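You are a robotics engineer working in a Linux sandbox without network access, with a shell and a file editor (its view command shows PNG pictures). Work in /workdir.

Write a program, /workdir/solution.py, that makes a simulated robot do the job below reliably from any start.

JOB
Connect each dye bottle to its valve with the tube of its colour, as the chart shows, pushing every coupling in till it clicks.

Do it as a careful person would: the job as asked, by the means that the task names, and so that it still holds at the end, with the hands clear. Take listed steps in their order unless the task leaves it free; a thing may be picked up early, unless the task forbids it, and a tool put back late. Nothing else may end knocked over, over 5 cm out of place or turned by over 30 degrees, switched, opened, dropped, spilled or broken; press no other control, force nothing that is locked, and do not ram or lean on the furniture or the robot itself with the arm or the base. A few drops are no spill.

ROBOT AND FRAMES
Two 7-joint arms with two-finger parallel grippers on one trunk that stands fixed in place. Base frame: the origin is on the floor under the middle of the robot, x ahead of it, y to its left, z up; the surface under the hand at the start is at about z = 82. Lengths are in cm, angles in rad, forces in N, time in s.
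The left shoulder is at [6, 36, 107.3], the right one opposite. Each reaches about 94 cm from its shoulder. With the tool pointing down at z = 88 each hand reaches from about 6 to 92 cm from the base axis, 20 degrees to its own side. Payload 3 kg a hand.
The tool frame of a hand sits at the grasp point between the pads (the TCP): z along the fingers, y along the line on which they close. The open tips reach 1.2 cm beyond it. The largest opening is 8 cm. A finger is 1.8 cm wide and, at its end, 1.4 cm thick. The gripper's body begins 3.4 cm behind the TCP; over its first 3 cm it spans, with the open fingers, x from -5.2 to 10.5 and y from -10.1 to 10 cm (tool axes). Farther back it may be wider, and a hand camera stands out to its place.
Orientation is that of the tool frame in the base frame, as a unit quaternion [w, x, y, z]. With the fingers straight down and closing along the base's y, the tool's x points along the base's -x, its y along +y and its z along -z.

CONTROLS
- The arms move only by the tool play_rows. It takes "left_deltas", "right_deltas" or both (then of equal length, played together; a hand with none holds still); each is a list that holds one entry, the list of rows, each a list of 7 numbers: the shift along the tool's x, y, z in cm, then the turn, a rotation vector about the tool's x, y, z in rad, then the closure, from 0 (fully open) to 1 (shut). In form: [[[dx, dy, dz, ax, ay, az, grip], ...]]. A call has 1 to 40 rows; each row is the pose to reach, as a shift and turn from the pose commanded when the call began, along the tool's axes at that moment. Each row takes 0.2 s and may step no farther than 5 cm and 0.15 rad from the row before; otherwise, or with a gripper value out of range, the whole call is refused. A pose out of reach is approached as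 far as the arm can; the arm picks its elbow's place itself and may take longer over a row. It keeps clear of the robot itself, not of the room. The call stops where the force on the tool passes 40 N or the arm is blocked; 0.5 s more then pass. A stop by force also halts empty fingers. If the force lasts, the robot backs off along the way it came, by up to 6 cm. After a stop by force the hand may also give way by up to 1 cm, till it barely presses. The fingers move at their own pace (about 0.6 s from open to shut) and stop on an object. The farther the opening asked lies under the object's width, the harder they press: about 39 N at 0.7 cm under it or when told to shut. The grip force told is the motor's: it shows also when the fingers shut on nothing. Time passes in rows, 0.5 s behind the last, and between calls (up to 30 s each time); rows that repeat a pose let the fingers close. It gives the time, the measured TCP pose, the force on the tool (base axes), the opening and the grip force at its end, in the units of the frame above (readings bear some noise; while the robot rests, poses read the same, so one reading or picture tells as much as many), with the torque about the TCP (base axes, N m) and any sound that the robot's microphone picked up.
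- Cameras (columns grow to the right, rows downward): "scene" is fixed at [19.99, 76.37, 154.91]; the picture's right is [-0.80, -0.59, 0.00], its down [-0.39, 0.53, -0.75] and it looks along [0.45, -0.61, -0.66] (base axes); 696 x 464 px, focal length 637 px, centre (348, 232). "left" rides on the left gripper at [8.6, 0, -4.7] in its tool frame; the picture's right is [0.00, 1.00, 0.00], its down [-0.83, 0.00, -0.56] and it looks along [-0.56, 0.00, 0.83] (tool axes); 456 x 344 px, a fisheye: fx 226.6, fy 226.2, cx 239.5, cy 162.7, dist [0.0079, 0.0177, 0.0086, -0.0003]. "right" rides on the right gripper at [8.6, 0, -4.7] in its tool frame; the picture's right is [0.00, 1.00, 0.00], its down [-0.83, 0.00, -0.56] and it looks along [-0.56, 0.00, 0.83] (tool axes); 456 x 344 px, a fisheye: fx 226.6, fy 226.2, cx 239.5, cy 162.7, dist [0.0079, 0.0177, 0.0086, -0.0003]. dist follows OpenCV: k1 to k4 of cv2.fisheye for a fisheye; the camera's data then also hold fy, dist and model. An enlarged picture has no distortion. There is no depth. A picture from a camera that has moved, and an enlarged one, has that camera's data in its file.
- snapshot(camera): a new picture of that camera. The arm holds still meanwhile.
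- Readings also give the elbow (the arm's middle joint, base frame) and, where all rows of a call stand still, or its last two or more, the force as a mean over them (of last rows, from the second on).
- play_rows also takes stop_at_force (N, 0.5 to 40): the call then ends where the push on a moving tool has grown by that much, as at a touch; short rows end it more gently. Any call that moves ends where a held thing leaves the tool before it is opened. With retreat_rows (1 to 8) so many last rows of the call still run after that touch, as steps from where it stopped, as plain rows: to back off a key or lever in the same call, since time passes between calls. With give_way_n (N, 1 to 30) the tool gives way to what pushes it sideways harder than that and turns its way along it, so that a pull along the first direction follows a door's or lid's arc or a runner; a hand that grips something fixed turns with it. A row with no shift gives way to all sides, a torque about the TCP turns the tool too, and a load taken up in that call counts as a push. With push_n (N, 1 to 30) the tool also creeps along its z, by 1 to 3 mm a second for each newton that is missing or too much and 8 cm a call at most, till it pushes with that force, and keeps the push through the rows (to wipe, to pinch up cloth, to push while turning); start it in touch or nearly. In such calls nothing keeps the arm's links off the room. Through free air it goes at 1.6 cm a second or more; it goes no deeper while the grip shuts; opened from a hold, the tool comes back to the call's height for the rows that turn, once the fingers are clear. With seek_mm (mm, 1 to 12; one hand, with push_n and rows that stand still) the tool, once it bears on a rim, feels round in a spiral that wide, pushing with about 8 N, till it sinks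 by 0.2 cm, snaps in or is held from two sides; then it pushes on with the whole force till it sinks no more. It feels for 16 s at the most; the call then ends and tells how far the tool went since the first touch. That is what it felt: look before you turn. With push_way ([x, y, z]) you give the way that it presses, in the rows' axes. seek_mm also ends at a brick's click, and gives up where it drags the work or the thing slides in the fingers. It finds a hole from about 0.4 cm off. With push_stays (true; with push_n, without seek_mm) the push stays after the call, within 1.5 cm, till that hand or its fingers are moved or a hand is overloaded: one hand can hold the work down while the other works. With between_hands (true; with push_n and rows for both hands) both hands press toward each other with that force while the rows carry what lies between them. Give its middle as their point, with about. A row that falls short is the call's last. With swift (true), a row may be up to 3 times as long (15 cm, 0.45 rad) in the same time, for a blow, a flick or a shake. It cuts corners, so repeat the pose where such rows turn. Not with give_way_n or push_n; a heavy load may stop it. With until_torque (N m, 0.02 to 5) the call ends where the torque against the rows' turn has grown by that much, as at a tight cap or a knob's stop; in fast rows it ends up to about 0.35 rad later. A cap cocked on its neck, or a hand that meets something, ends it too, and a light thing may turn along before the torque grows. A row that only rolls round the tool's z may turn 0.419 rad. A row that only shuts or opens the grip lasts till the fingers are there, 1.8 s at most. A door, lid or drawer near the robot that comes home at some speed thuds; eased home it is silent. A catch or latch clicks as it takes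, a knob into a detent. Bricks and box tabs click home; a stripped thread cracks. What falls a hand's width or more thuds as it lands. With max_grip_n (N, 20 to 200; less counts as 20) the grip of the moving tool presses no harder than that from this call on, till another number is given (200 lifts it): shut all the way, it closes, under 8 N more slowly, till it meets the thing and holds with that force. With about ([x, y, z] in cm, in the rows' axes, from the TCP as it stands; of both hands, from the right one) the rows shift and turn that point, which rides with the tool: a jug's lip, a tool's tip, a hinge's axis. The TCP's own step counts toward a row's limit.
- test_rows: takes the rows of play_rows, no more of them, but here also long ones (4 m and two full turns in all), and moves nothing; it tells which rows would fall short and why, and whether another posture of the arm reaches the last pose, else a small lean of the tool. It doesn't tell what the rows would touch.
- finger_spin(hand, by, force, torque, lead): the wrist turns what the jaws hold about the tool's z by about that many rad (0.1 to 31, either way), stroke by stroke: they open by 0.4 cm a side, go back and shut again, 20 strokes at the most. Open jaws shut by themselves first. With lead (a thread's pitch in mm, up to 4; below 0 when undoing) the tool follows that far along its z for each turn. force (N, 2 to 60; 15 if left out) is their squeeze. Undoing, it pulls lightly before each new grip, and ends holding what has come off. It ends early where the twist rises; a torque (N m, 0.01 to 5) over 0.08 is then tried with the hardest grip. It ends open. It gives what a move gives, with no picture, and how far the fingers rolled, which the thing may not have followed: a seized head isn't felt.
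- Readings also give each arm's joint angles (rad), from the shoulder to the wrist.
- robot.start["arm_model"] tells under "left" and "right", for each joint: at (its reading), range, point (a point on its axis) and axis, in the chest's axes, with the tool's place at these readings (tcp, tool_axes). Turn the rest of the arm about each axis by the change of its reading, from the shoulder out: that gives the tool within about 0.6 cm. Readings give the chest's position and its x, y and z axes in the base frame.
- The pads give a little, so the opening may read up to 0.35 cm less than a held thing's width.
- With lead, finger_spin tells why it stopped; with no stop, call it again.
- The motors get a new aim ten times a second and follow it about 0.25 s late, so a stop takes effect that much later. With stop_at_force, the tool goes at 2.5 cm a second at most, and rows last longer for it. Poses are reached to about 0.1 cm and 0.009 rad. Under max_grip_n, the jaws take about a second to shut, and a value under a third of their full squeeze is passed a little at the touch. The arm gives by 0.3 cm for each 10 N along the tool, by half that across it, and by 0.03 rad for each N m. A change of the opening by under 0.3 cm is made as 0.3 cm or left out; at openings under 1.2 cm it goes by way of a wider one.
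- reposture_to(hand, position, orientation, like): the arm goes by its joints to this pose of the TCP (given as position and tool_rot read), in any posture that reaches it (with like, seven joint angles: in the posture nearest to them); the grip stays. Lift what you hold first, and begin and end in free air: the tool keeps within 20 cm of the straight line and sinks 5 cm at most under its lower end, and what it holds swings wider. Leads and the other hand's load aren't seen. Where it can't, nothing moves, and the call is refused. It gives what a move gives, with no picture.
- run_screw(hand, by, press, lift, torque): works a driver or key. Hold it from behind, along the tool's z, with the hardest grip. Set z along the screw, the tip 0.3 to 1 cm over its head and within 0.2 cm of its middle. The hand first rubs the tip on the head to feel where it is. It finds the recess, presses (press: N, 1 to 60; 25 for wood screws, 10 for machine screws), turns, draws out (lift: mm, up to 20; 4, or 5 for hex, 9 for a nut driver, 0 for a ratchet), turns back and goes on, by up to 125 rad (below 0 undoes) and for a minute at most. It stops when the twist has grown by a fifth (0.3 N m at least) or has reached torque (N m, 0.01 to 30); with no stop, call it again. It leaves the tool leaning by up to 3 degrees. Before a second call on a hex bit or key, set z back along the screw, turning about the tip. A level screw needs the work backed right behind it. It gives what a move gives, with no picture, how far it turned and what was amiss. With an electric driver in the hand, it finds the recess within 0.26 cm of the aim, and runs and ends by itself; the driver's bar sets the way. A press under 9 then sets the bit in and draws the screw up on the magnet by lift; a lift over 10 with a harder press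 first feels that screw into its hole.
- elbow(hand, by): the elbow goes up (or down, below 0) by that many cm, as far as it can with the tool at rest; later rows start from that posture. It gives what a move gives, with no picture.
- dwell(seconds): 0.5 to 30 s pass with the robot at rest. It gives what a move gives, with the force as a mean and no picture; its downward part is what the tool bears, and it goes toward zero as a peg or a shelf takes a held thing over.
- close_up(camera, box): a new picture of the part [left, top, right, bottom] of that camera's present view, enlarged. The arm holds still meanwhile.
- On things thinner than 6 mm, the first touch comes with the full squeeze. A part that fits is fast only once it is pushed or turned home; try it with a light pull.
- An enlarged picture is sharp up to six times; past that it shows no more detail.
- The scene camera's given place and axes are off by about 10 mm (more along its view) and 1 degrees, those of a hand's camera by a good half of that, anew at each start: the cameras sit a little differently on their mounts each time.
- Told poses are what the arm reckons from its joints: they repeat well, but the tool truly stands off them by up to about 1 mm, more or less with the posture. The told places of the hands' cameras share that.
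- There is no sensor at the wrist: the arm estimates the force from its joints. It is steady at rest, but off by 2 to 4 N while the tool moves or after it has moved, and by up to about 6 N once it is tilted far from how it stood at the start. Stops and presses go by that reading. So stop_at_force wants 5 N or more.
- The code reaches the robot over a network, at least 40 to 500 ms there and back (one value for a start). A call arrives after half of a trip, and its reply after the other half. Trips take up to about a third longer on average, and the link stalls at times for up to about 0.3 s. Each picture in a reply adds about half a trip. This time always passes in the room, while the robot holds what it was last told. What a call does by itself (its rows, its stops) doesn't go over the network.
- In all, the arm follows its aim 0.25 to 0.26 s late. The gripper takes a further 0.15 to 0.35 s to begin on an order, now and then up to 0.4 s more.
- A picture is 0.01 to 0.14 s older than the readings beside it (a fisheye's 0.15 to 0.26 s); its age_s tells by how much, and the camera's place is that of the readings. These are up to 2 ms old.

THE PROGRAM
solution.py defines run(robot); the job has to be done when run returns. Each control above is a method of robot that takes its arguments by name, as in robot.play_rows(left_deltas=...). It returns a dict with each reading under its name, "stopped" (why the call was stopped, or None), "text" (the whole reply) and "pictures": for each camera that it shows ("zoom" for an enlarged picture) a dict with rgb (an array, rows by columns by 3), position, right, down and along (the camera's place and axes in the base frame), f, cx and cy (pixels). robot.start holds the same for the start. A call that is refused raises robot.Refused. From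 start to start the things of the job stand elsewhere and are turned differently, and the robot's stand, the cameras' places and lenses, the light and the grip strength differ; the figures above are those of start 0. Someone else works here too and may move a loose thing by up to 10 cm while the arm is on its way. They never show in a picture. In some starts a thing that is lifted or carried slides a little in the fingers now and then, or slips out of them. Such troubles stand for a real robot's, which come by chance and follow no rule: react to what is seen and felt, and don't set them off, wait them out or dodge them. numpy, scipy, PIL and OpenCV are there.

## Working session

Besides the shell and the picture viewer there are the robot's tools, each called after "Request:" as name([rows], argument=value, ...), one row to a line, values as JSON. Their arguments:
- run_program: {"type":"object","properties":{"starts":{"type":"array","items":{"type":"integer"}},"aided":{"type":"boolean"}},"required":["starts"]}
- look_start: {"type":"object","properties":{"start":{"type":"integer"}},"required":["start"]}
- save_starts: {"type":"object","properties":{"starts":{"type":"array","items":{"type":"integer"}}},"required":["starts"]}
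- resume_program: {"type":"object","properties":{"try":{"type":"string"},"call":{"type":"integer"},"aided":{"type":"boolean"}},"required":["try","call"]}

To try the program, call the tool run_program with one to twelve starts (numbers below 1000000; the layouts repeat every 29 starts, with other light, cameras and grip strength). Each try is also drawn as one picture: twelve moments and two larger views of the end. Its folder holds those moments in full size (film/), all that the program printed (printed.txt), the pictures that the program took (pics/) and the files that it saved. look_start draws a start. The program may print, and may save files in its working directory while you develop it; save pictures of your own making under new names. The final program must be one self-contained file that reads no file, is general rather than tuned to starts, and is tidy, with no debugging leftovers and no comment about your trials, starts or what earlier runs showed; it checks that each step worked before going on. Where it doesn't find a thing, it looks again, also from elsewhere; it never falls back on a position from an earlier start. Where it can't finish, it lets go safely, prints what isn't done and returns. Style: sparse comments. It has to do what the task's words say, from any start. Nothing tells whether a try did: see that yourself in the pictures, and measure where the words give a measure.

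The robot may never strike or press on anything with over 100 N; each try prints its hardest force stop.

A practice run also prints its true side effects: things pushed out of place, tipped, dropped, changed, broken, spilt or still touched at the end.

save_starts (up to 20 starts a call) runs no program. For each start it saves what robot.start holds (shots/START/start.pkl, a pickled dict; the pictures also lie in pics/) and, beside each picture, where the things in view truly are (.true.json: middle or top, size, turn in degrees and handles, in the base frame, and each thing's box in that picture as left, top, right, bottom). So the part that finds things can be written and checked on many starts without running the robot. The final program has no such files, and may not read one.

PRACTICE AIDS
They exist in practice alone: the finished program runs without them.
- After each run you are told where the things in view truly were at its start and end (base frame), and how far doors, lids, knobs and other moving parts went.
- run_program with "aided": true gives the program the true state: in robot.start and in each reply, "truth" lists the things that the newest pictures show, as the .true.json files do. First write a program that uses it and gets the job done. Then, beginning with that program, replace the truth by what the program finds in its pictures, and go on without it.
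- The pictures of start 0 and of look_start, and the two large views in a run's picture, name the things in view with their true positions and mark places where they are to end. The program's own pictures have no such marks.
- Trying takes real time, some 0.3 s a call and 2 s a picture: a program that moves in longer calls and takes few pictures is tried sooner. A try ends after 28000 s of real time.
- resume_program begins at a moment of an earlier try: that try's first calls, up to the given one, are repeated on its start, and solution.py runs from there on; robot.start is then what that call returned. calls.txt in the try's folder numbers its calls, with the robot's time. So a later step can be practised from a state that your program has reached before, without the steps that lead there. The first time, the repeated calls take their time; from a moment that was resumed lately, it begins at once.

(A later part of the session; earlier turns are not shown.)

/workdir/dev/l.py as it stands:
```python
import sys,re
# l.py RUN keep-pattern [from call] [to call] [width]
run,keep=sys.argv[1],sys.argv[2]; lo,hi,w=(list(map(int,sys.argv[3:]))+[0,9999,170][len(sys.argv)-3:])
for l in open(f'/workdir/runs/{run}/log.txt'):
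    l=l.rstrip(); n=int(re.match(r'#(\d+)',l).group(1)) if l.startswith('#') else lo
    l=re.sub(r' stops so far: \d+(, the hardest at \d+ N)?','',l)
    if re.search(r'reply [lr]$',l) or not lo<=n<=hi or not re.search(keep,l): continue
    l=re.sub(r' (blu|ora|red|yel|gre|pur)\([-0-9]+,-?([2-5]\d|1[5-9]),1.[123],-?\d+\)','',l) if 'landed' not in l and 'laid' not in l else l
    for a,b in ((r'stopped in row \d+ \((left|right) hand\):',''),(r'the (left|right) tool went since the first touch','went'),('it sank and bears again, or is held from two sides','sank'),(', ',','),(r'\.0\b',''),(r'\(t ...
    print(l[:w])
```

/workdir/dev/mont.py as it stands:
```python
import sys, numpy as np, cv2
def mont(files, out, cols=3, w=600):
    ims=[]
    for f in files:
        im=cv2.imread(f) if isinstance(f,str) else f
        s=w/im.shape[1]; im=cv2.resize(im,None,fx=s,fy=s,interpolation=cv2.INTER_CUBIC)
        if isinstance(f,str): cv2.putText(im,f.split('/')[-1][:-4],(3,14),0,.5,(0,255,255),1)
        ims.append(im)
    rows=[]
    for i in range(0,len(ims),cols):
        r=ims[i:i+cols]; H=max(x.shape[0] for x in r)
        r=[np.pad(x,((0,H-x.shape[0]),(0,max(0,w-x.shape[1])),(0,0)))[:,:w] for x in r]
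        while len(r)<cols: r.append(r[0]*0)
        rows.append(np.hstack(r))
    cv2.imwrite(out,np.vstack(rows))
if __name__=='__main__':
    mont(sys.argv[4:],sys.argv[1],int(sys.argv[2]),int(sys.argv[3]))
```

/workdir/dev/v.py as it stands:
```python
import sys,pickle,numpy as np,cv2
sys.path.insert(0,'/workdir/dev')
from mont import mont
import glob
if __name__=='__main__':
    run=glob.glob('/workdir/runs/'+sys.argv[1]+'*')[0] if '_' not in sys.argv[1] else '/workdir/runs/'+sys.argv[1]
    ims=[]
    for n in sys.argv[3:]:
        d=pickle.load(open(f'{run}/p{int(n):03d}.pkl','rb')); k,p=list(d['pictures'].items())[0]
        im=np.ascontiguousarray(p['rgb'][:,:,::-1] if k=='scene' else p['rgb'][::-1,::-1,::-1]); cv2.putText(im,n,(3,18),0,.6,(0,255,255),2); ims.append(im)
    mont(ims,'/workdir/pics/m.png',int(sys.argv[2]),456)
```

View /workdir/runs/023_start49/film.png

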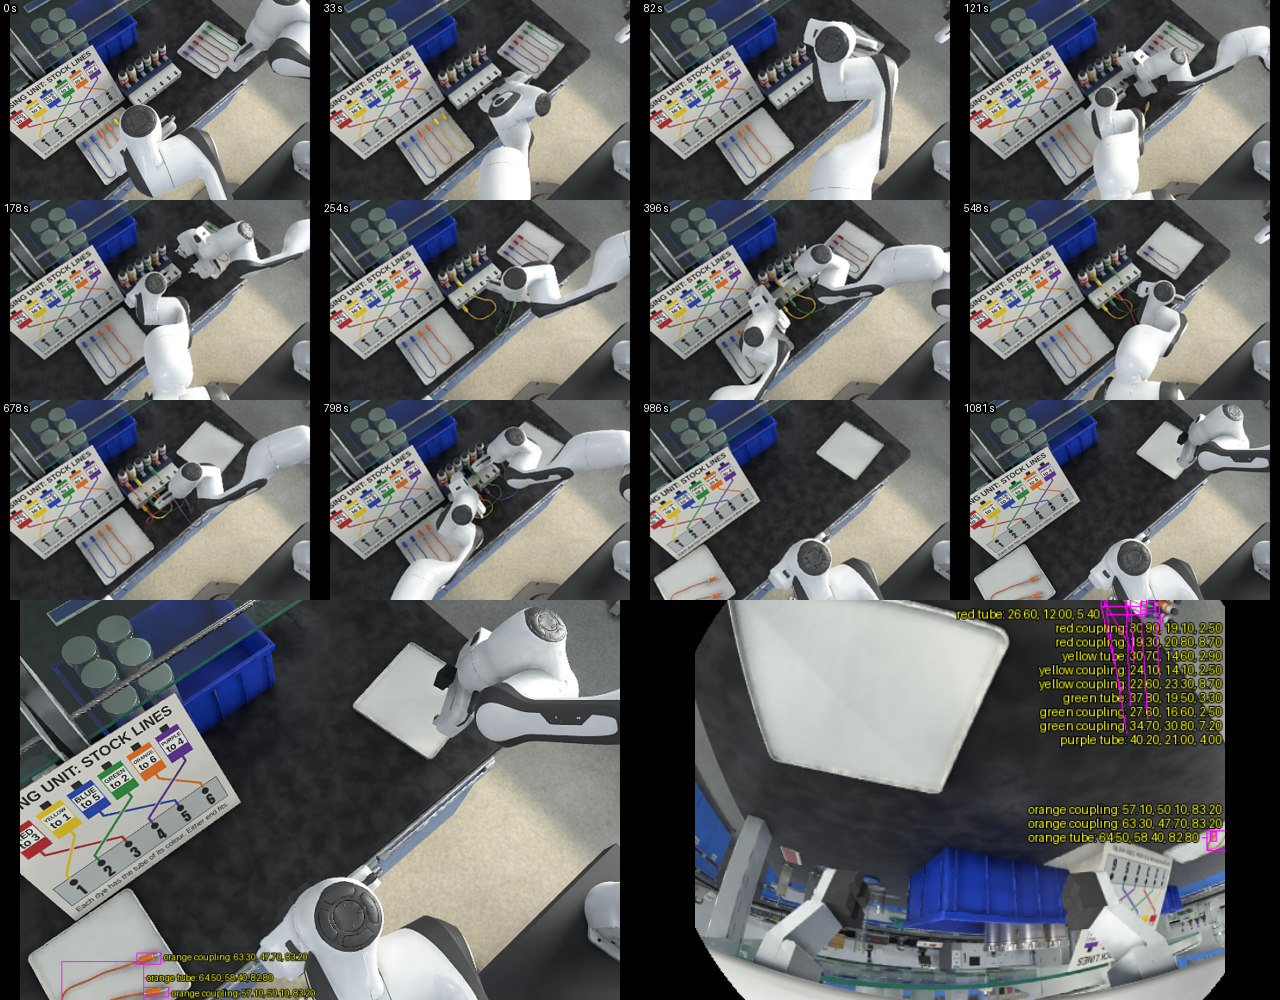

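```bash
cd /workdir && python dev/l.py 023_start31 "." 250 287 200 | grep -v posture; python dev/v.py 023_start31 3 38 40 41 42 43 44; cp pics/m.png pics/m2.png; python dev/v.py 023_start49 3 54 56 57
```

```text
#250 p37 t495 top [-7.99,-17.04,41.87] [-1.07,.7,0] blu(1,34,1.4,-4) blu(1,38,1.4,-4) ora(1,26,1.4,-4) ora(1,30,1.4,-4) red(-11,-16,10.2,-48) red(-7,-18,44.3,-62)
#252 p37 t501 landed [-12.04,-10.09,10.14] [-1.07,.25,0] blu(1,34,1.4,-4) blu(1,38,1.4,-4) ora(1,26,1.4,-4) ora(1,30,1.4,-4) red(-12,-11,12.1,-62) red(-13,-14,.9,-56)
#254 p38 t504 track [.11,.03,0] -1.58 [2,3,4,5,6,11] 8 3 False
#256 p39 t506 gauge red [59.76,-8.38,92.53] [.98,-.02,-.2] .72 [.59,.02,-.81] [1,0,.05] 1.29 TRUE ([60.2,-8.4,92.5],-1,12)
#258 p39 t510 aim [-.02,.2,0] red [62.69,-6.43,85.34] socket [66.3,-6.51,84.43] [-.368,.81,.934,1.92,-1.101,.796,1.21] TRUE ([63.7,-6.5,84.6],-1,1)
#259 p39 t513 in True [.52,.02,-.01] [.7,1.3,-5.8] red [63.69,-6.44,85.35] TRUE ([64.7,-6.4,84.6],-1,1)
#267 p40 t536 track [.07,.13,.23] -1.75 [3,4,5,8,10,11] 8 5 False
#269 p41 t538 inside 2 red [64.39,-6.36,84.7] [1,-.02,.02] .98 [.61,-.04,.03] TRUE ([64.7,-6.4,84.6],-1,0)
#272 p41 t544 width 1.39
#277 p41 t556 hold [-.12,-.01,.2] [-.6,.7,24.6] [1.998,-1.436,-1.868,2.077,-1.557,.415,-.84]
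#278 p41 t560 push 26 True [] [.23,-.05,0] [-3.2,-2.8,-.8] red [64.14,-6.31,85.39] TRUE ([64.9,-6.4,84.7],-3,3)
#279 p41 t566 reply l heard: snap
#279 p41 t566 push 32 False ['snap'] [.94,-.04,-.16] [-23,3.9,-.1] red [64.85,-6.32,85.23] TRUE ([65.5,-6.4,84.6],-2,0)
#287 p41 t582 PLUGGED 2 red(-12,-14,.6,-64)
```

View /workdir/pics/m2.png

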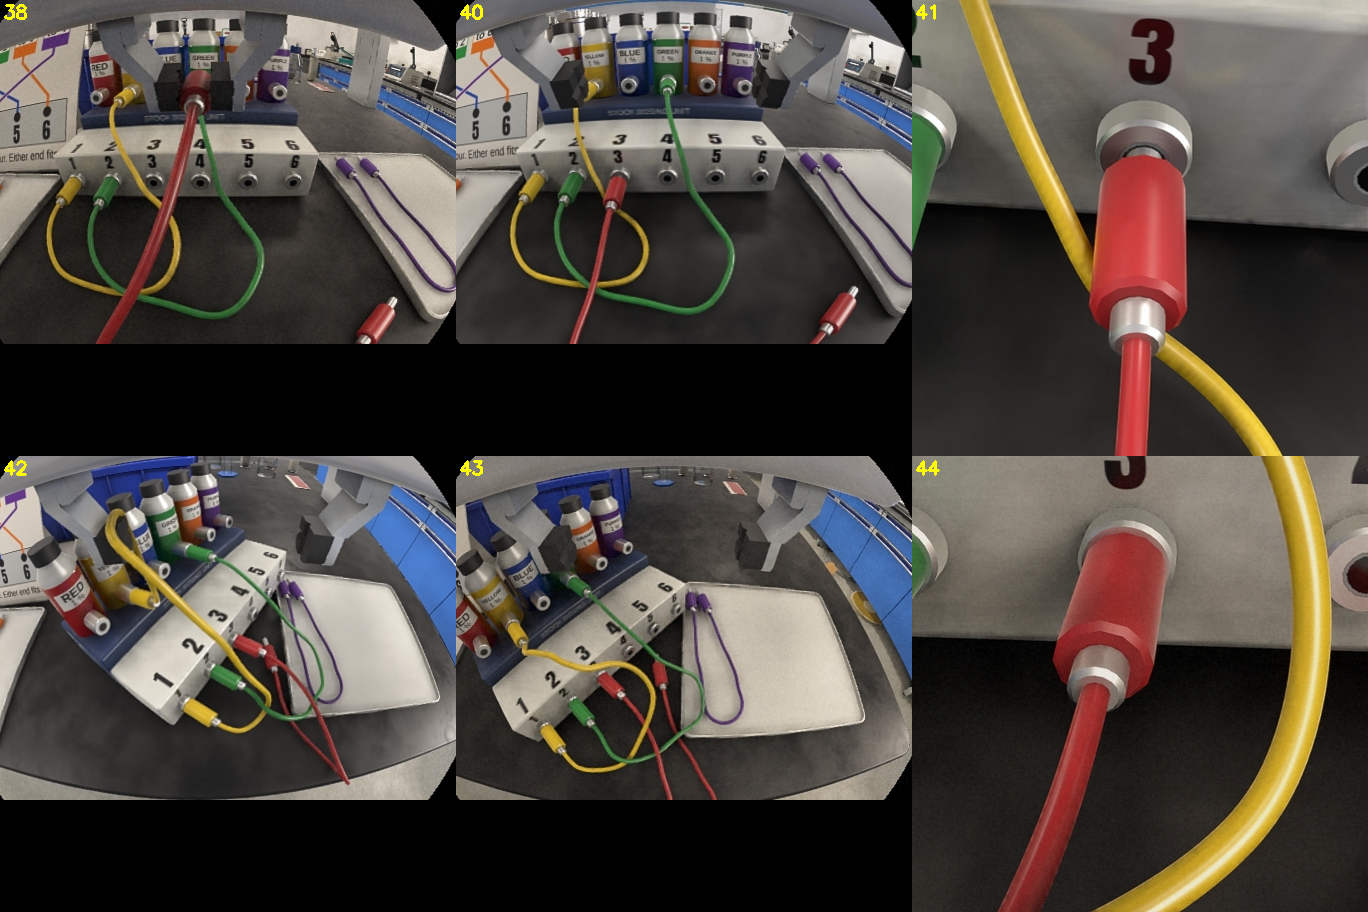

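View /workdir/pics/m.png

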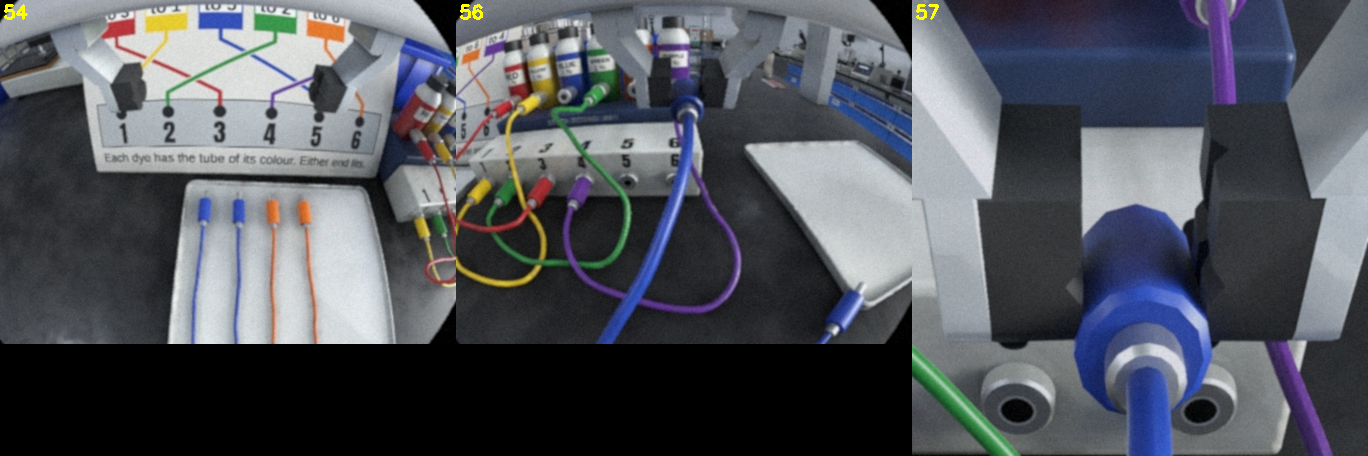

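```bash
cd /workdir && python dev/l.py 023_start29 "." 126 146 220 | grep -v posture; echo; python dev/l.py 023_start50 "push|TROUB|width|reply|inside" 340 390 200; python dev/l.py 023_start50 "push|TROUB|reply" 432 445 200; echo; python dev/l.py 023_start33 "gauge|near|seen|touch|laid|width|spot|ADV" 36 150 210
```

```text
#126 p25 t262 aim [-.02,.28,-.1] yellow [64.48,8.33,91.82] socket [67.81,8.28,90.96] [.136,.405,.302,2.059,-.351,.412,.702] TRUE ([65.2,8.3,90.8],-1,0)
#127 p25 t265 in True [-.04,.02,-.01] [-.3,-.2,2.2] yellow [64.9,8.35,91.81] TRUE ([65.6,8.2,90.7],-1,1)
#128 p25 t267 pressed [.27,.03,.04] [-5.3,.6,2.6] yellow [65.21,8.36,91.86] TRUE ([65.9,8.3,90.8],-1,1)
#129 p25 t275 reply l went: [.52,0,-.03] sank
#129 p25 t275 sought [.82,.04,.04] yellow [65.76,8.36,91.86] TRUE ([66.3,8.3,90.8],-2,-1)
#132 p25 t284 reply l heard: snap
#132 p25 t284 push 26 False ['snap'] [.76,-.03,.02] [-19.2,2.9,4.6] yellow [66.47,8.33,91.88] TRUE ([66.8,8.3,90.7],-2,-1)
#135 p25 t289 TROUBLE the left hand can't be lifted: the force on the tool changed by as much as was asked
#140 p25 t298 reply r the force on the tool passed its limit at 49 N 
#146 p25 t311 survey right [7.96,-43.03,17.45]

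#345 p48 t712 inside 2 red [54.53,.03,84.72] [.99,-.12,.01] .98 [.75,.07,.08] TRUE ([54.7,0,84.6],-6,1)
#348 p48 t718 width 1.42
#354 p48 t735 push 26 False [] [.64,-.07,-.19] [-17.1,4.4,-.2] red [54.67,0,85.32] TRUE ([54.9,0,84.7],-8,2)
#355 p48 t739 reply l heard: snap
#355 p48 t739 push 32 False ['snap'] [1.57,.08,-.17] [-19,4.8,1.3] red [55.61,.03,85.34] TRUE ([55.7,0,84.6],-9,0)
#358 p48 t743 TROUBLE the left hand can't be lifted: the force on the tool changed by as much as was asked
#361 p48 t746 reply r the force on the tool passed its limit at 51 N 
#378 p50 t774 reply l the force on the tool passed its limit at 40 N 
#378 p50 t774 width 1.63
#378 p50 t774 TROUBLE the red tube is not in the fingers as it should be red(-13,-13,.7,-72) yel(0,11,2.6,-9) [[.25,.599,.585,2.187,-.799,.169,.208],[-.117,-.565,-.291,2.553,-.089,.949,-.337]]
#434 p56 t900 reply l went: [.6,-.05,.07] sank
#437 p56 t908 reply l heard: snap
#437 p56 t908 push 26 False ['snap'] [.59,0,0] [-18.1,6.7,3.2] red [65.29,7.01,91.58] TRUE ([65.9,6.9,90.8],-11,-1)
#440 p56 t912 TROUBLE the left hand can't be lifted: the force on the tool changed by as much as was asked
#445 p56 t920 reply r the force on the tool passed its limit at 48 N 

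#38 p16 t67 seen yellow [66.57,4.63,83.02] [.98,-.19,-.01] [2.34,17.63,-1.67] 0 True [.74,.74] TRUE ([66.5,4.6,83.2],-2,0)
#38 p16 t67 seen yellow [66.7,8.79,82.88] [1,-.07,-.03] [2.46,21.79,-1.81] 0 True [1.14,1.14] TRUE ([66.6,8.6,83.2],-2,0)
#38 p16 t67 seen yellow [66.85,16.55,82.75] [1,-.03,-.04] [2.59,29.55,-1.94] 0 False [2.56,2.56] TRUE ([66.6,8.6,83.2],-2,0)
#38 p16 t67 seen yellow [66.68,12.42,82.79] [.99,-.09,-.06] [2.43,25.42,-1.89] .52 False [3.29,3.29] TRUE ([66.6,8.6,83.2],-2,0)
#38 p16 t67 ADVANCE yellow 0 left 0 2.24 TRUE ([66.6,8.6,83.2],-2,0) ([66.5,4.6,83.2],-2,0)
#41 p17 t72 near yellow [66.52,4.63,83.25] [.96,-.18,-.21] .85 TRUE ([66.5,4.6,83.2],-2,0)
#44 p17 t79 touch left 0 1.22 [-.81,.1,0] 3.72 True [.06,-.06,.39] [-.222,.866,.792,1.724,-.771,.791,.098]
#45 p17 t81 width 1.29
#56 p19 t107 gauge yellow [57.47,-4.67,93.08] [.99,0,-.11] .9 [.19,.03,-.54] [.98,0,.2] 1.29 TRUE ([58.2,-4.7,92.5],0,1)
#66 p19 t136 reply l went: [.32,.01,-.02] sank
#78 p21 t160 gauge yellow [57.62,-4.62,93.08] [1,0,-.09] .9 [.24,.04,-.55] [.97,.01,.23] 1.29 TRUE ([58.3,-4.6,92.6],0,0)
#88 p21 t189 reply l went: [.57,.2,.07] sank
#100 p23 t213 gauge yellow [57.65,-4.67,93] [1,-.01,-.04] .77 [.37,.03,-.57] [.96,0,.27] 1.29 TRUE ([58.2,-4.7,92.6],-1,-1)
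#110 p23 t244 reply l went: [.35,.05,-.01] sank
#121 p24 t267 spot [-6,12.5,-.9] .12
#127 p24 t282 laid [-6,12.5,-.9] blu(3,34,1.1,-2) blu(3,38,1.1,-2) gre(12,-33,1.1,0) gre(12,-37,1.1,0) ora(3,26,1.1,-2) ora(3,30,1.1,-2) red(12,-25,1.1,0) red(12,-29,1.1,0) yel(-5,12,.6,10) yel(-9,2,.6,-59)
#132 p25 t292 seen yellow [67.16,16.77,82.97] [.98,.16,-.09] [2.77,29.91,-1.71] 0 False [3.23,3.23] TRUE ([59.8,-.7,82.7],10,0)
#132 p25 t292 seen yellow [67.04,12.72,82.94] [1,.07,-.07] [2.67,25.86,-1.74] 0 False [1.43,1.43] TRUE ([59.8,-.7,82.7],10,0)
#132 p25 t292 seen yellow [59.58,-.28,82.83] [.98,.16,-.07] [-4.74,12.84,-1.85] 1.11 True [1.31,1.31] TRUE ([59.8,-.7,82.7],10,0)
#132 p25 t292 seen yellow [49.86,-2.46,83.04] [.93,-.37,.01] [-14.45,10.62,-1.65] 1.09 True [.05,.05] TRUE ([59.8,-.7,82.7],10,0)
#132 p25 t292 ADVANCE yellow 0 left 0 1.43 TRUE ([55.6,-11.4,82.7],-59,0) ([59.8,-.7,82.7],10,0)
#135 p26 t298 near yellow [67.08,12.7,82.9] [1,-.02,-.06] .45 TRUE ([59.8,-.7,82.7],10,0)
#141 p27 t310 seen yellow [59.55,-.22,82.97] [.99,.1,-.02] [-4.77,12.9,-1.71] 0 True [1.02,1.02] TRUE ([59.8,-.7,82.7],10,0)
#141 p27 t310 seen yellow [55.98,-10.81,82.81] [.45,-.89,-.11] [-8.31,2.3,-1.87] 0 True [.36,.36] TRUE ([55.6,-11.4,82.7],-59,0)
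#141 p27 t310 seen yellow [67,16.57,82.84] [1,-.03,-.04] [2.61,29.72,-1.84] 0 False [2.04,2.04] TRUE ([59.8,-.7,82.7],10,0)
#141 p27 t310 seen yellow [66.91,12.39,82.88] [1,.07,-.05] [2.54,25.53,-1.8] 1.09 False [2.49,2.49] TRUE ([59.8,-.7,82.7],10,0)
#141 p27 t310 ADVANCE yellow 0 left 0 1.86 TRUE ([55.6,-11.4,82.7],-59,0) ([59.8,-.7,82.7],10,0)
#144 p28 t316 near yellow [55.91,-11.31,82.21] [.52,-.85,.02] .45 TRUE ([55.6,-11.4,82.7],-59,0)
#150 p29 t329 seen yellow [67.1,12.91,82.92] [.97,.2,-.15] [2.73,26.05,-1.77] 0 False [6.56,6.56] TRUE ([59.8,-.7,82.7],10,0)
#150 p29 t329 seen yellow [49.95,-2.68,83.02] [.9,-.44,-.01] [-14.36,10.41,-1.67] .72 True [.17,.17] TRUE ([59.8,-.7,82.7],10,0)
#150 p29 t329 seen yellow [59.79,-.16,82.85] [.99,.14,-.04] [-4.53,12.96,-1.84] 1.79 True [2.47,2.47] TRUE ([59.8,-.7,82.7],10,0)
#150 p29 t329 seen yellow [55.92,-1.45,82.88] [.97,.22,-.05] [-8.39,11.66,-1.8] 3.5 True [0,0] TRUE ([59.8,-.7,82.7],10,0)
#150 p29 t329 ADVANCE yellow 0 left 0 2.39 TRUE ([55.6,-11.4,82.7],-59,0) ([59.8,-.7,82.7],10,0)
```

```bash
cd /workdir && python dev/l.py 023_start47 "gauge|near|seen|touch|laid|width|spot|ADV|push" 80 170 210; python dev/v.py 023_start33 4 17 19 21 25 26 27 28 29
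```

```text
#81 p21 t138 near yellow [59.33,-19.93,82.94] [.59,-.81,0] .8 TRUE ([59.6,-20.3,82.7],-53,0)
#84 p21 t143 touch left 0 0 [-.94,.38,0] 2.92 False [.03,.05,-.19] [.269,.988,.639,1.513,-.867,.508,.335]
#85 p21 t145 width 1.3
#91 p23 t155 gauge yellow [62.64,-8.82,92.59] [.94,0,-.35] .79 [.66,0,-.82] [1,0,.03] 1.3 TRUE ([63.1,-8.8,92.4],1,21)
#101 p23 t193 reply l went: [.53,.04,.32]
#104 p23 t202 push 26 False [] [.97,-.37,.32] [-16.6,8,-1.3] yellow [75.94,-6.94,92.4] TRUE ([76.8,-7.1,90.9],4,2)
#105 p23 t206 push 32 False [] [1.45,-.36,.07] [-22.2,4,1.3] yellow [76.42,-6.93,92.15] TRUE ([77.2,-7.1,90.7],0,-2)
#118 p25 t226 gauge yellow [63.25,-8.08,92.19] [.94,-.09,-.33] .81 [.32,.02,-1.41] [1,-.02,.04] 1.24 TRUE ([63.7,-8.2,91.9],-4,20)
#128 p25 t260 reply l went: [.76,0,.46] the held thing left the tool
#131 p25 t270 push 26 False [] [1.35,-.11,.01] [0,-.5,1.5] yellow [78.16,-6.85,92.89] TRUE ([77.1,-7,90.6],-3,-5)
#132 p25 t272 push 32 False [] [1.62,0,.07] [-2.2,-.8,3.2] yellow [78.44,-6.75,92.95] TRUE ([77.1,-7,90.6],-3,-5)
#144 p27 t292 gauge yellow [63.99,-8.23,92.44] [.89,-.02,-.46] .05 [.9,-.11,-.95] [.99,.05,-.09] 0 TRUE ([69.8,-2.2,84.6],-4,0)
#151 p28 t305 seen yellow [67.04,-.92,82.98] [.98,.18,-.02] [-3.81,11.59,-1.61] 2 False [.11,.11] TRUE ([69.8,-2.2,84.6],-4,0)
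#151 p28 t305 seen yellow [69.22,-8.32,82.9] [.84,.54,-.01] [-1.11,4.37,-1.69] 2 False [.95,.95] TRUE ([69.8,-2.2,84.6],-4,0)
#151 p28 t305 seen yellow [67.02,-9.88,82.86] [.76,.65,-.02] [-3.19,2.65,-1.73] 3.5 False [.79,.79] TRUE ([69.8,-2.2,84.6],-4,0)
#151 p28 t305 seen yellow [61.25,-4.33,82.94] [.52,.85,-.01] [-9.35,7.78,-1.65] 5.11 False [.09,.09] TRUE ([69.8,-2.2,84.6],-4,0)
#151 p28 t305 ADVANCE yellow 7 left 0 2.11 TRUE ([69.8,-2.2,84.6],-4,0) ([77.1,-7,90.6],-3,-6)
#154 p29 t310 near yellow [66.54,-1.46,83.65] [.99,.06,.11] .31 TRUE ([69.8,-2.2,84.6],-4,0)
#160 p30 t321 seen yellow [67.83,-11.96,82.85] [.97,.23,-.05] [-2.24,.63,-1.74] 2.05 False [.09,.09] TRUE ([69.8,-2.2,84.6],-4,0)
#160 p30 t321 seen yellow [68.83,-11.66,82.84] [.96,.28,-.03] [-1.26,1.01,-1.75] 2.2 False [.54,.54] TRUE ([69.8,-2.2,84.6],-4,0)
#160 p30 t321 seen yellow [59.69,-10.24,82.95] [.01,-1,-.04] [-10.48,1.77,-1.65] 4.04 False [.09,.53] TRUE ([69.8,-2.2,84.6],-4,0)
#160 p30 t321 seen yellow [66.77,-2.32,82.94] [1,.09,-.03] [-3.98,10.18,-1.65] 3.72 False [.02,.02] TRUE ([69.8,-2.2,84.6],-4,0)
#160 p30 t321 ADVANCE yellow 7 left 0 2.14 TRUE ([69.8,-2.2,84.6],-4,0) ([77.1,-7,90.6],-3,-6)
#163 p31 t325 near yellow [66.85,-12.32,82.42] [.9,.42,-.08] .31 TRUE ([69.8,-2.2,84.6],-4,0)
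#169 p32 t336 seen yellow [66.79,-1.43,82.87] [.99,.11,-.03] [-4.02,11.07,-1.72] 3.09 False [.04,.04] TRUE ([69.8,-2.2,84.6],-4,0)
#169 p32 t336 seen yellow [69.44,-9.07,82.85] [.87,.49,-.03] [-.84,3.63,-1.74] 2 False [1.09,1.09] TRUE ([69.8,-2.2,84.6],-4,0)
#169 p32 t336 ADVANCE yellow 7 left 0 3.09 TRUE ([69.8,-2.2,84.6],-4,0) ([77.1,-7,90.6],-3,-6)
```

View /workdir/pics/m.png

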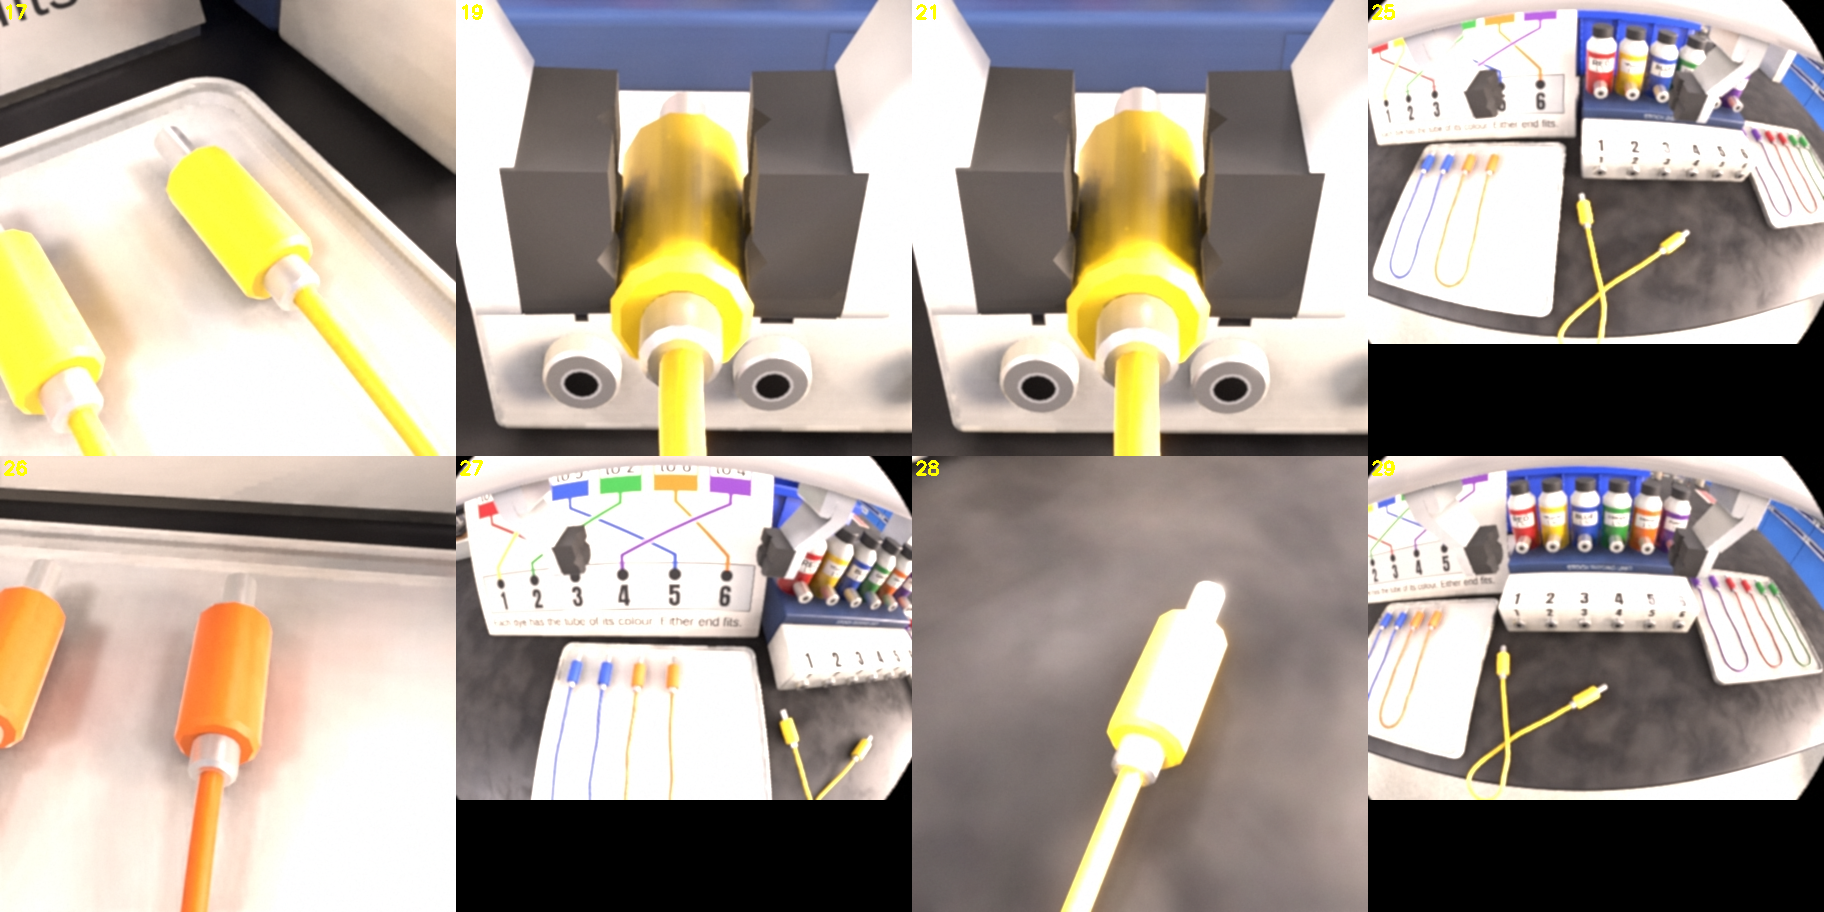

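```bash
cd /workdir && F="near|touch|laid|width|ADV|TROUB|inside|gauge"; python dev/l.py 023_start34 "$F" 262 305 170;python dev/l.py 023_start34 "$F" 376 430 170; echo; python dev/l.py 023_start42 "$F" 325 462 170; echo; python dev/l.py 023_start55 "$F" 441 462 170;  python dev/l.py 023_start55 "$F" 525 660 170; echo;  python dev/l.py 023_start29 "$F" 255 290 170; python dev/l.py 023_start29 "$F" 425 450 170
```

```text
#263 p37 t565 ADVANCE green 1 right 0 .9 TRUE ([54.3,-35.2,83.2],7,0) ([54.8,-39.2,83.2],7,0)
#266 p38 t569 near green [54.16,-35.19,83.09] [.99,.12,.02] .96 TRUE ([54.3,-35.2,83.2],7,0)
#269 p38 t574 touch right 0 0 [.12,.27,0] 2.92 True [-.03,-.01,.14] [-.014,.229,.066,2.628,.246,.019,-.309]
#270 p38 t575 width 1.54
#270 p38 t575 TROUBLE the green tube is not in the fingers as it should be [[-.187,-.555,-.239,2.553,-.052,.948,-.37],[.007,.227,.047,2.63,.236,.016,-.298]]
#277 p39 t586 ADVANCE green 1 right 0 2.4 TRUE ([54.3,-35.1,83.2],6,0) ([54.8,-39.1,83.2],7,0)
#280 p40 t589 near green [54.6,-39.03,83.17] [.99,.12,-.01] .96 TRUE ([54.8,-39.1,83.2],7,0)
#283 p40 t594 touch right 0 0 [.12,.24,0] 2.92 True [0,-.02,.67] [-.063,.218,.037,2.592,.3,.098,-.443]
#283 p40 t594 TROUBLE the fingers don't get down to the green tube [[-.187,-.555,-.239,2.553,-.052,.948,-.37],[-.063,.218,.037,2.592,.3,.098,-.443]]
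#289 p41 t603 ADVANCE green 1 right 0 3.4 TRUE ([54.3,-35.1,83.2],6,0) ([54.8,-39.1,83.2],7,0)
#292 p42 t607 near green [54.17,-35.07,83.09] [.99,.12,.02] .96 TRUE ([54.3,-35.1,83.2],6,0)
#295 p42 t612 touch right 0 0 [.12,.27,0] 2.92 True [-.01,-.02,.16] [-.082,.23,.113,2.635,.126,0,-.22]
#296 p42 t614 width 1.32
#387 p52 t823 gauge green [44.12,.28,92.65] [.86,-.17,-.48] .1 [.16,-.05,-.81] [.99,-.01,-.12] 0 TRUE ([53.9,1.4,88.6],-1,-16)
#387 p52 t823 TROUBLE the green coupling sits badly in the fingers gre(2,-1,6.7,-1) [[-.127,-.555,-.3,2.545,-.099,.946,-.351],[-1.229,-.34,1.979,2.267,.433,.787,.637]]
#395 p53 t837 ADVANCE green 9 right 0 3.99 TRUE ([51.8,9.6,84.6],-10,0) ([53.9,1.4,88.6],-1,-16)
#398 p54 t841 near green [48.75,10.8,83.07] [1,-.01,.05] .32 TRUE ([51.8,9.6,84.6],-10,0)
#398 p54 t841 TROUBLE the green coupling is not as it seemed gre(2,-1,6.7,-1) [[-.127,-.555,-.3,2.545,-.099,.946,-.351],[.401,.436,.473,2.044,-.873,.586,1.438]]
#424 p62 t891 ADVANCE green 9 right 8 5.56 TRUE ([51.8,9.6,84.6],-10,0) ([53.9,1.4,88.6],-1,-16)

#338 p46 t745 gauge green [45.04,2.94,93.86] [.94,-.03,-.34] .26 [.91,-.02,.66] [1,-.04,.03] 0 TRUE ([53.2,5.9,88.6],10,-16)
#338 p46 t745 TROUBLE the green coupling sits badly in the fingers gre(2,-1,6.6,10) [[-.141,-.508,-.37,2.498,-.103,.941,-.429],[1.573,.241,-.78,2.225,.239,.756,.627]]
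#362 p53 t785 ADVANCE green 9 right 8 5.51 TRUE ([49.9,13.2,84.6],0,0) ([53.2,5.9,88.6],10,-16)
#371 p54 t806 touch right 8 0 [2.09,.38,0] 2.6 True [.03,0,-.13] [.265,.337,.602,2.452,.541,.335,-1.765]
#372 p54 t808 width .19
#380 p54 t829 laid [-14,-8.48,-.9] blu(2,37,1.2,-3) blu(3,41,1.2,-3) gre(-2,5,2.6,5) gre(-6,-15,.7,-8) ora(2,29,1.2,-3) ora(2,33,1.2,-3) red(5,-26,1.2,1) red(5,-30,1.2,1)
#383 p55 t832 ADVANCE green 9 right 0 .05 TRUE ([48.8,12.2,84.6],5,1) ([45.1,-7.7,82.7],-8,0)
#386 p56 t835 near green [44.65,-7.4,82.72] [.99,-.14,-.01] .98 TRUE ([45.1,-7.7,82.7],-8,0)
#388 p56 t839 touch right 0 .05 [-.14,.37,0] 2.22 True [.03,.05,1.07] [-1.461,-.368,2.203,2.62,-.096,.075,1.045]
#388 p56 t839 TROUBLE the fingers don't get down to the green tube gre(-2,5,2.6,5) gre(-6,-15,.7,-8) yel(-2,9,2.6,3) yel(6,6,8.8,4) [[-.154,-.504,-.356,2.494,-.094,.946,-
#394 p57 t851 ADVANCE green 9 right 0 2.55 TRUE ([48.8,12.2,84.6],5,1) ([45.1,-7.7,82.7],-8,0)
#397 p58 t855 near green [44.67,-7.35,82.77] [.99,-.14,0] .98 TRUE ([45.1,-7.7,82.7],-8,0)
#399 p58 t858 touch right 0 .03 [-.14,.38,0] 2.92 True [.01,.01,1.11] [-.3,.346,.895,2.487,-1.381,.506,1.937]
#399 p58 t858 TROUBLE the fingers don't get down to the green tube gre(-2,5,2.6,5) gre(-6,-15,.7,-8) yel(-2,9,2.6,3) yel(6,6,8.8,4) [[-.155,-.504,-.356,2.494,-.094,.946,-
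#408 p60 t879 ADVANCE green 9 left 4.86 3.49 TRUE ([48.8,12.2,84.6],5,1) ([45.1,-7.7,82.7],-8,0)
#415 p61 t890 touch left 4.86 0 [-.35,.38,0] 2.6 True [.04,-.01,.76] [.394,.374,.438,2.335,-1.239,.319,1.599]
#415 p61 t890 TROUBLE the fingers don't get down to the green tube gre(-2,5,2.6,5) gre(-6,-15,.7,-8) yel(-2,9,2.6,3) yel(6,6,8.8,4) [[.394,.374,.438,2.335,-1.239,.319,1.5
#425 p63 t913 ADVANCE green 9 left 7.42 3.65 TRUE ([48.8,12.2,84.6],5,1) ([45.1,-7.7,82.7],-8,0)
#432 p64 t926 touch left 7.42 0 [-.35,.38,0] 2.6 True [.04,.03,-.3] [.367,.37,.489,2.377,-1.346,.342,1.719]
#433 p64 t928 width .19
#441 p64 t946 laid [-13.42,-9.98,-.9] blu(2,37,1.2,-3) blu(3,41,1.2,-3) gre(-2,5,2.6,4) gre(-5,-10,.7,8) ora(2,29,1.2,-3) ora(2,33,1.2,-3) red(5,-26,1.2,1) red(5,-30,1.2,
#446 p65 t956 ADVANCE green 9 right 0 0 TRUE ([48.8,12.2,84.6],4,0) ([45.9,-2.8,82.7],8,0)
#449 p66 t959 near green [45.31,-2.6,82.96] [.99,.14,-.04] .98 TRUE ([45.9,-2.8,82.7],8,0)
#452 p66 t965 touch right 0 0 [.14,.34,0] 2.92 False [-.02,.06,-.15] [.188,.349,.436,2.402,-1.229,.302,1.597]
#453 p66 t967 width 1.3
#459 p68 t977 gauge green [44.1,1.85,92.66] [.94,.05,-.33] .95 [.69,.18,-.73] [1,-.01,.04] 1.3 TRUE ([44.5,1.6,92.5],-7,19)

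#452 p62 t968 inside 4 blue [50.93,-20.29,84.51] [.99,-.04,-.1] .47 [-1.67,-.97,-.09] TRUE ([52.7,-20.6,82.8],-8,7)
#452 p62 t968 TROUBLE the blue coupling is no longer in its socket blu(-12,-22,.7,-58) blu(-3,-8,.8,-8) [[.005,-.674,-.03,2.648,-.019,.962,-.009],[.059,.014,.286,2.588,.0
#459 p63 t981 ADVANCE blue 4 right 0 1.22 TRUE ([52.7,-20.6,82.8],-8,7) ([43.1,-35.1,82.7],-58,0)
#462 p64 t984 near blue [52.35,-20.39,82.98] [.98,-.13,-.12] 1 TRUE ([52.7,-20.6,82.8],-8,7)
#525 p72 t1119 inside 8 blue [61.42,-10.72,90.93] [1,.03,-.02] .92 [.62,.11,.07] TRUE ([61.9,-10.9,90.7],2,-2)
#528 p72 t1125 width 1.3
#546 p73 t1167 ADVANCE orange 5 right 0 .26 TRUE ([57.7,16.5,83.2],-3,0) ([57.5,12.5,83.2],-2,0)
#549 p74 t1170 near orange [57.39,16.66,83.29] [1,-.04,.02] .98 TRUE ([57.7,16.5,83.2],-3,0)
#552 p74 t1176 touch right 0 0 [-.04,.27,0] 2.92 True [0,.01,-.07] [.658,.796,.202,1.555,-.552,.689,1.236]
#553 p74 t1177 width 2.17
#553 p74 t1177 TROUBLE the orange tube is not in the fingers as it should be [[-.227,-.693,.183,2.651,.157,.981,-.143],[.661,.796,.202,1.55,-.552,.698,1.236]]
#561 p75 t1197 ADVANCE orange 5 right 0 1.5 TRUE ([57.7,16.7,83.2],-2,0) ([57.6,12.5,83.2],-2,0)
#564 p76 t1201 near orange [57.21,12.68,83.32] [1,-.04,.01] .98 TRUE ([57.6,12.5,83.2],-2,0)
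#567 p76 t1206 touch right 0 0 [-.04,.26,0] 2.92 False [.07,.03,-.1] [.606,.717,.202,1.696,-.562,.625,1.229]
#568 p76 t1208 width 1.3
#579 p78 t1234 gauge orange [48.5,-21.37,92.97] [.97,.04,-.25] .62 [.28,.18,-.66] [1,.01,0] 1.3 TRUE ([48.9,-21.5,92.8],2,15)
#592 p78 t1267 reply r went: [.37,.08,0] sank
#607 p80 t1301 gauge orange [48.88,-21.53,92.92] [.98,.05,-.19] .74 [.06,.17,-.66] [1,.01,.06] 1.3 TRUE ([49.4,-21.7,92.7],3,12)
#620 p80 t1332 reply r went: [.43,.06,.05] sank
#633 p81 t1360 ADVANCE orange 10 right 0 .64 TRUE ([48.1,-31.3,82.7],-77,0) ([54.9,-23.7,84.6],2,0)
#636 p82 t1366 near orange [45.34,-22.69,82.67] [.93,-.29,-.22] .4 TRUE ([48.1,-31.3,82.7],-77,0)
#636 p82 t1366 TROUBLE the orange coupling is not as it seemed ora(-8,-18,.7,-77) [[-.014,-.672,-.009,2.648,-.002,.965,-.021],[.45,-.133,-.136,2.763,-.812,.387,1.583]]
#643 p83 t1378 ADVANCE orange 10 right 0 2.93 TRUE ([48.1,-31.3,82.7],-77,0) ([54.9,-23.7,84.6],2,0)
#646 p84 t1383 near orange [47.88,-30.67,83] [.24,-.97,-.02] .98 TRUE ([48.1,-31.3,82.7],-77,0)
#649 p84 t1388 touch right 0 3.6 [-.91,.36,0] 3.16 True [.04,-.05,.07] [-.11,.131,.216,2.649,-1.115,.365,2.075]
#650 p84 t1390 width 1.27
#656 p86 t1400 gauge orange [49.58,-21.62,92.25] [.94,.05,-.35] .84 [1.18,.14,-1.04] [1,0,.03] 1.27 TRUE ([49.9,-21.7,92.1],4,21)

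#257 p39 t555 gauge red [52.89,2.42,92.74] [.98,-.04,-.18] .84 [.35,-.01,-.79] [1,0,.07] 1.3 TRUE ([53.2,2.4,92.6],-3,11)
#271 p41 t585 inside 2 red [55.51,3.37,85.06] [.99,.03,.13] .95 [-1.54,-1.1,.3] TRUE ([55.5,3.3,85.2],3,-17)
#274 p41 t591 width 1.33
#426 p55 t943 ADVANCE purple 3 right 0 0
#429 p56 t947 near purple [79.51,-25.52,83.14] [.86,-.52,.02] .96
#432 p56 t953 touch right 0 0 [-.54,.27,0] 2.92 True [.04,-.01,.65] [.29,.784,-.145,1.573,-.145,.595,.859]
#432 p56 t953 TROUBLE the fingers don't get down to the purple tube blu(3,33,1,0) blu(3,37,1,0) ora(3,25,1,0) ora(3,29,1,0) [[-.112,-.578,-.297,2.562,-.101,.949,-.321],[.
#439 p57 t966 ADVANCE purple 3 right 0 1.5
#442 p58 t970 near purple [77.39,-28.9,83.18] [.85,-.52,.01] .96
#445 p58 t977 touch right 0 0 [-.55,.26,0] 2.92 True [-.04,.04,.01] [.236,.723,-.131,1.7,-.154,.527,.822]
#446 p58 t979 width 1.3
```

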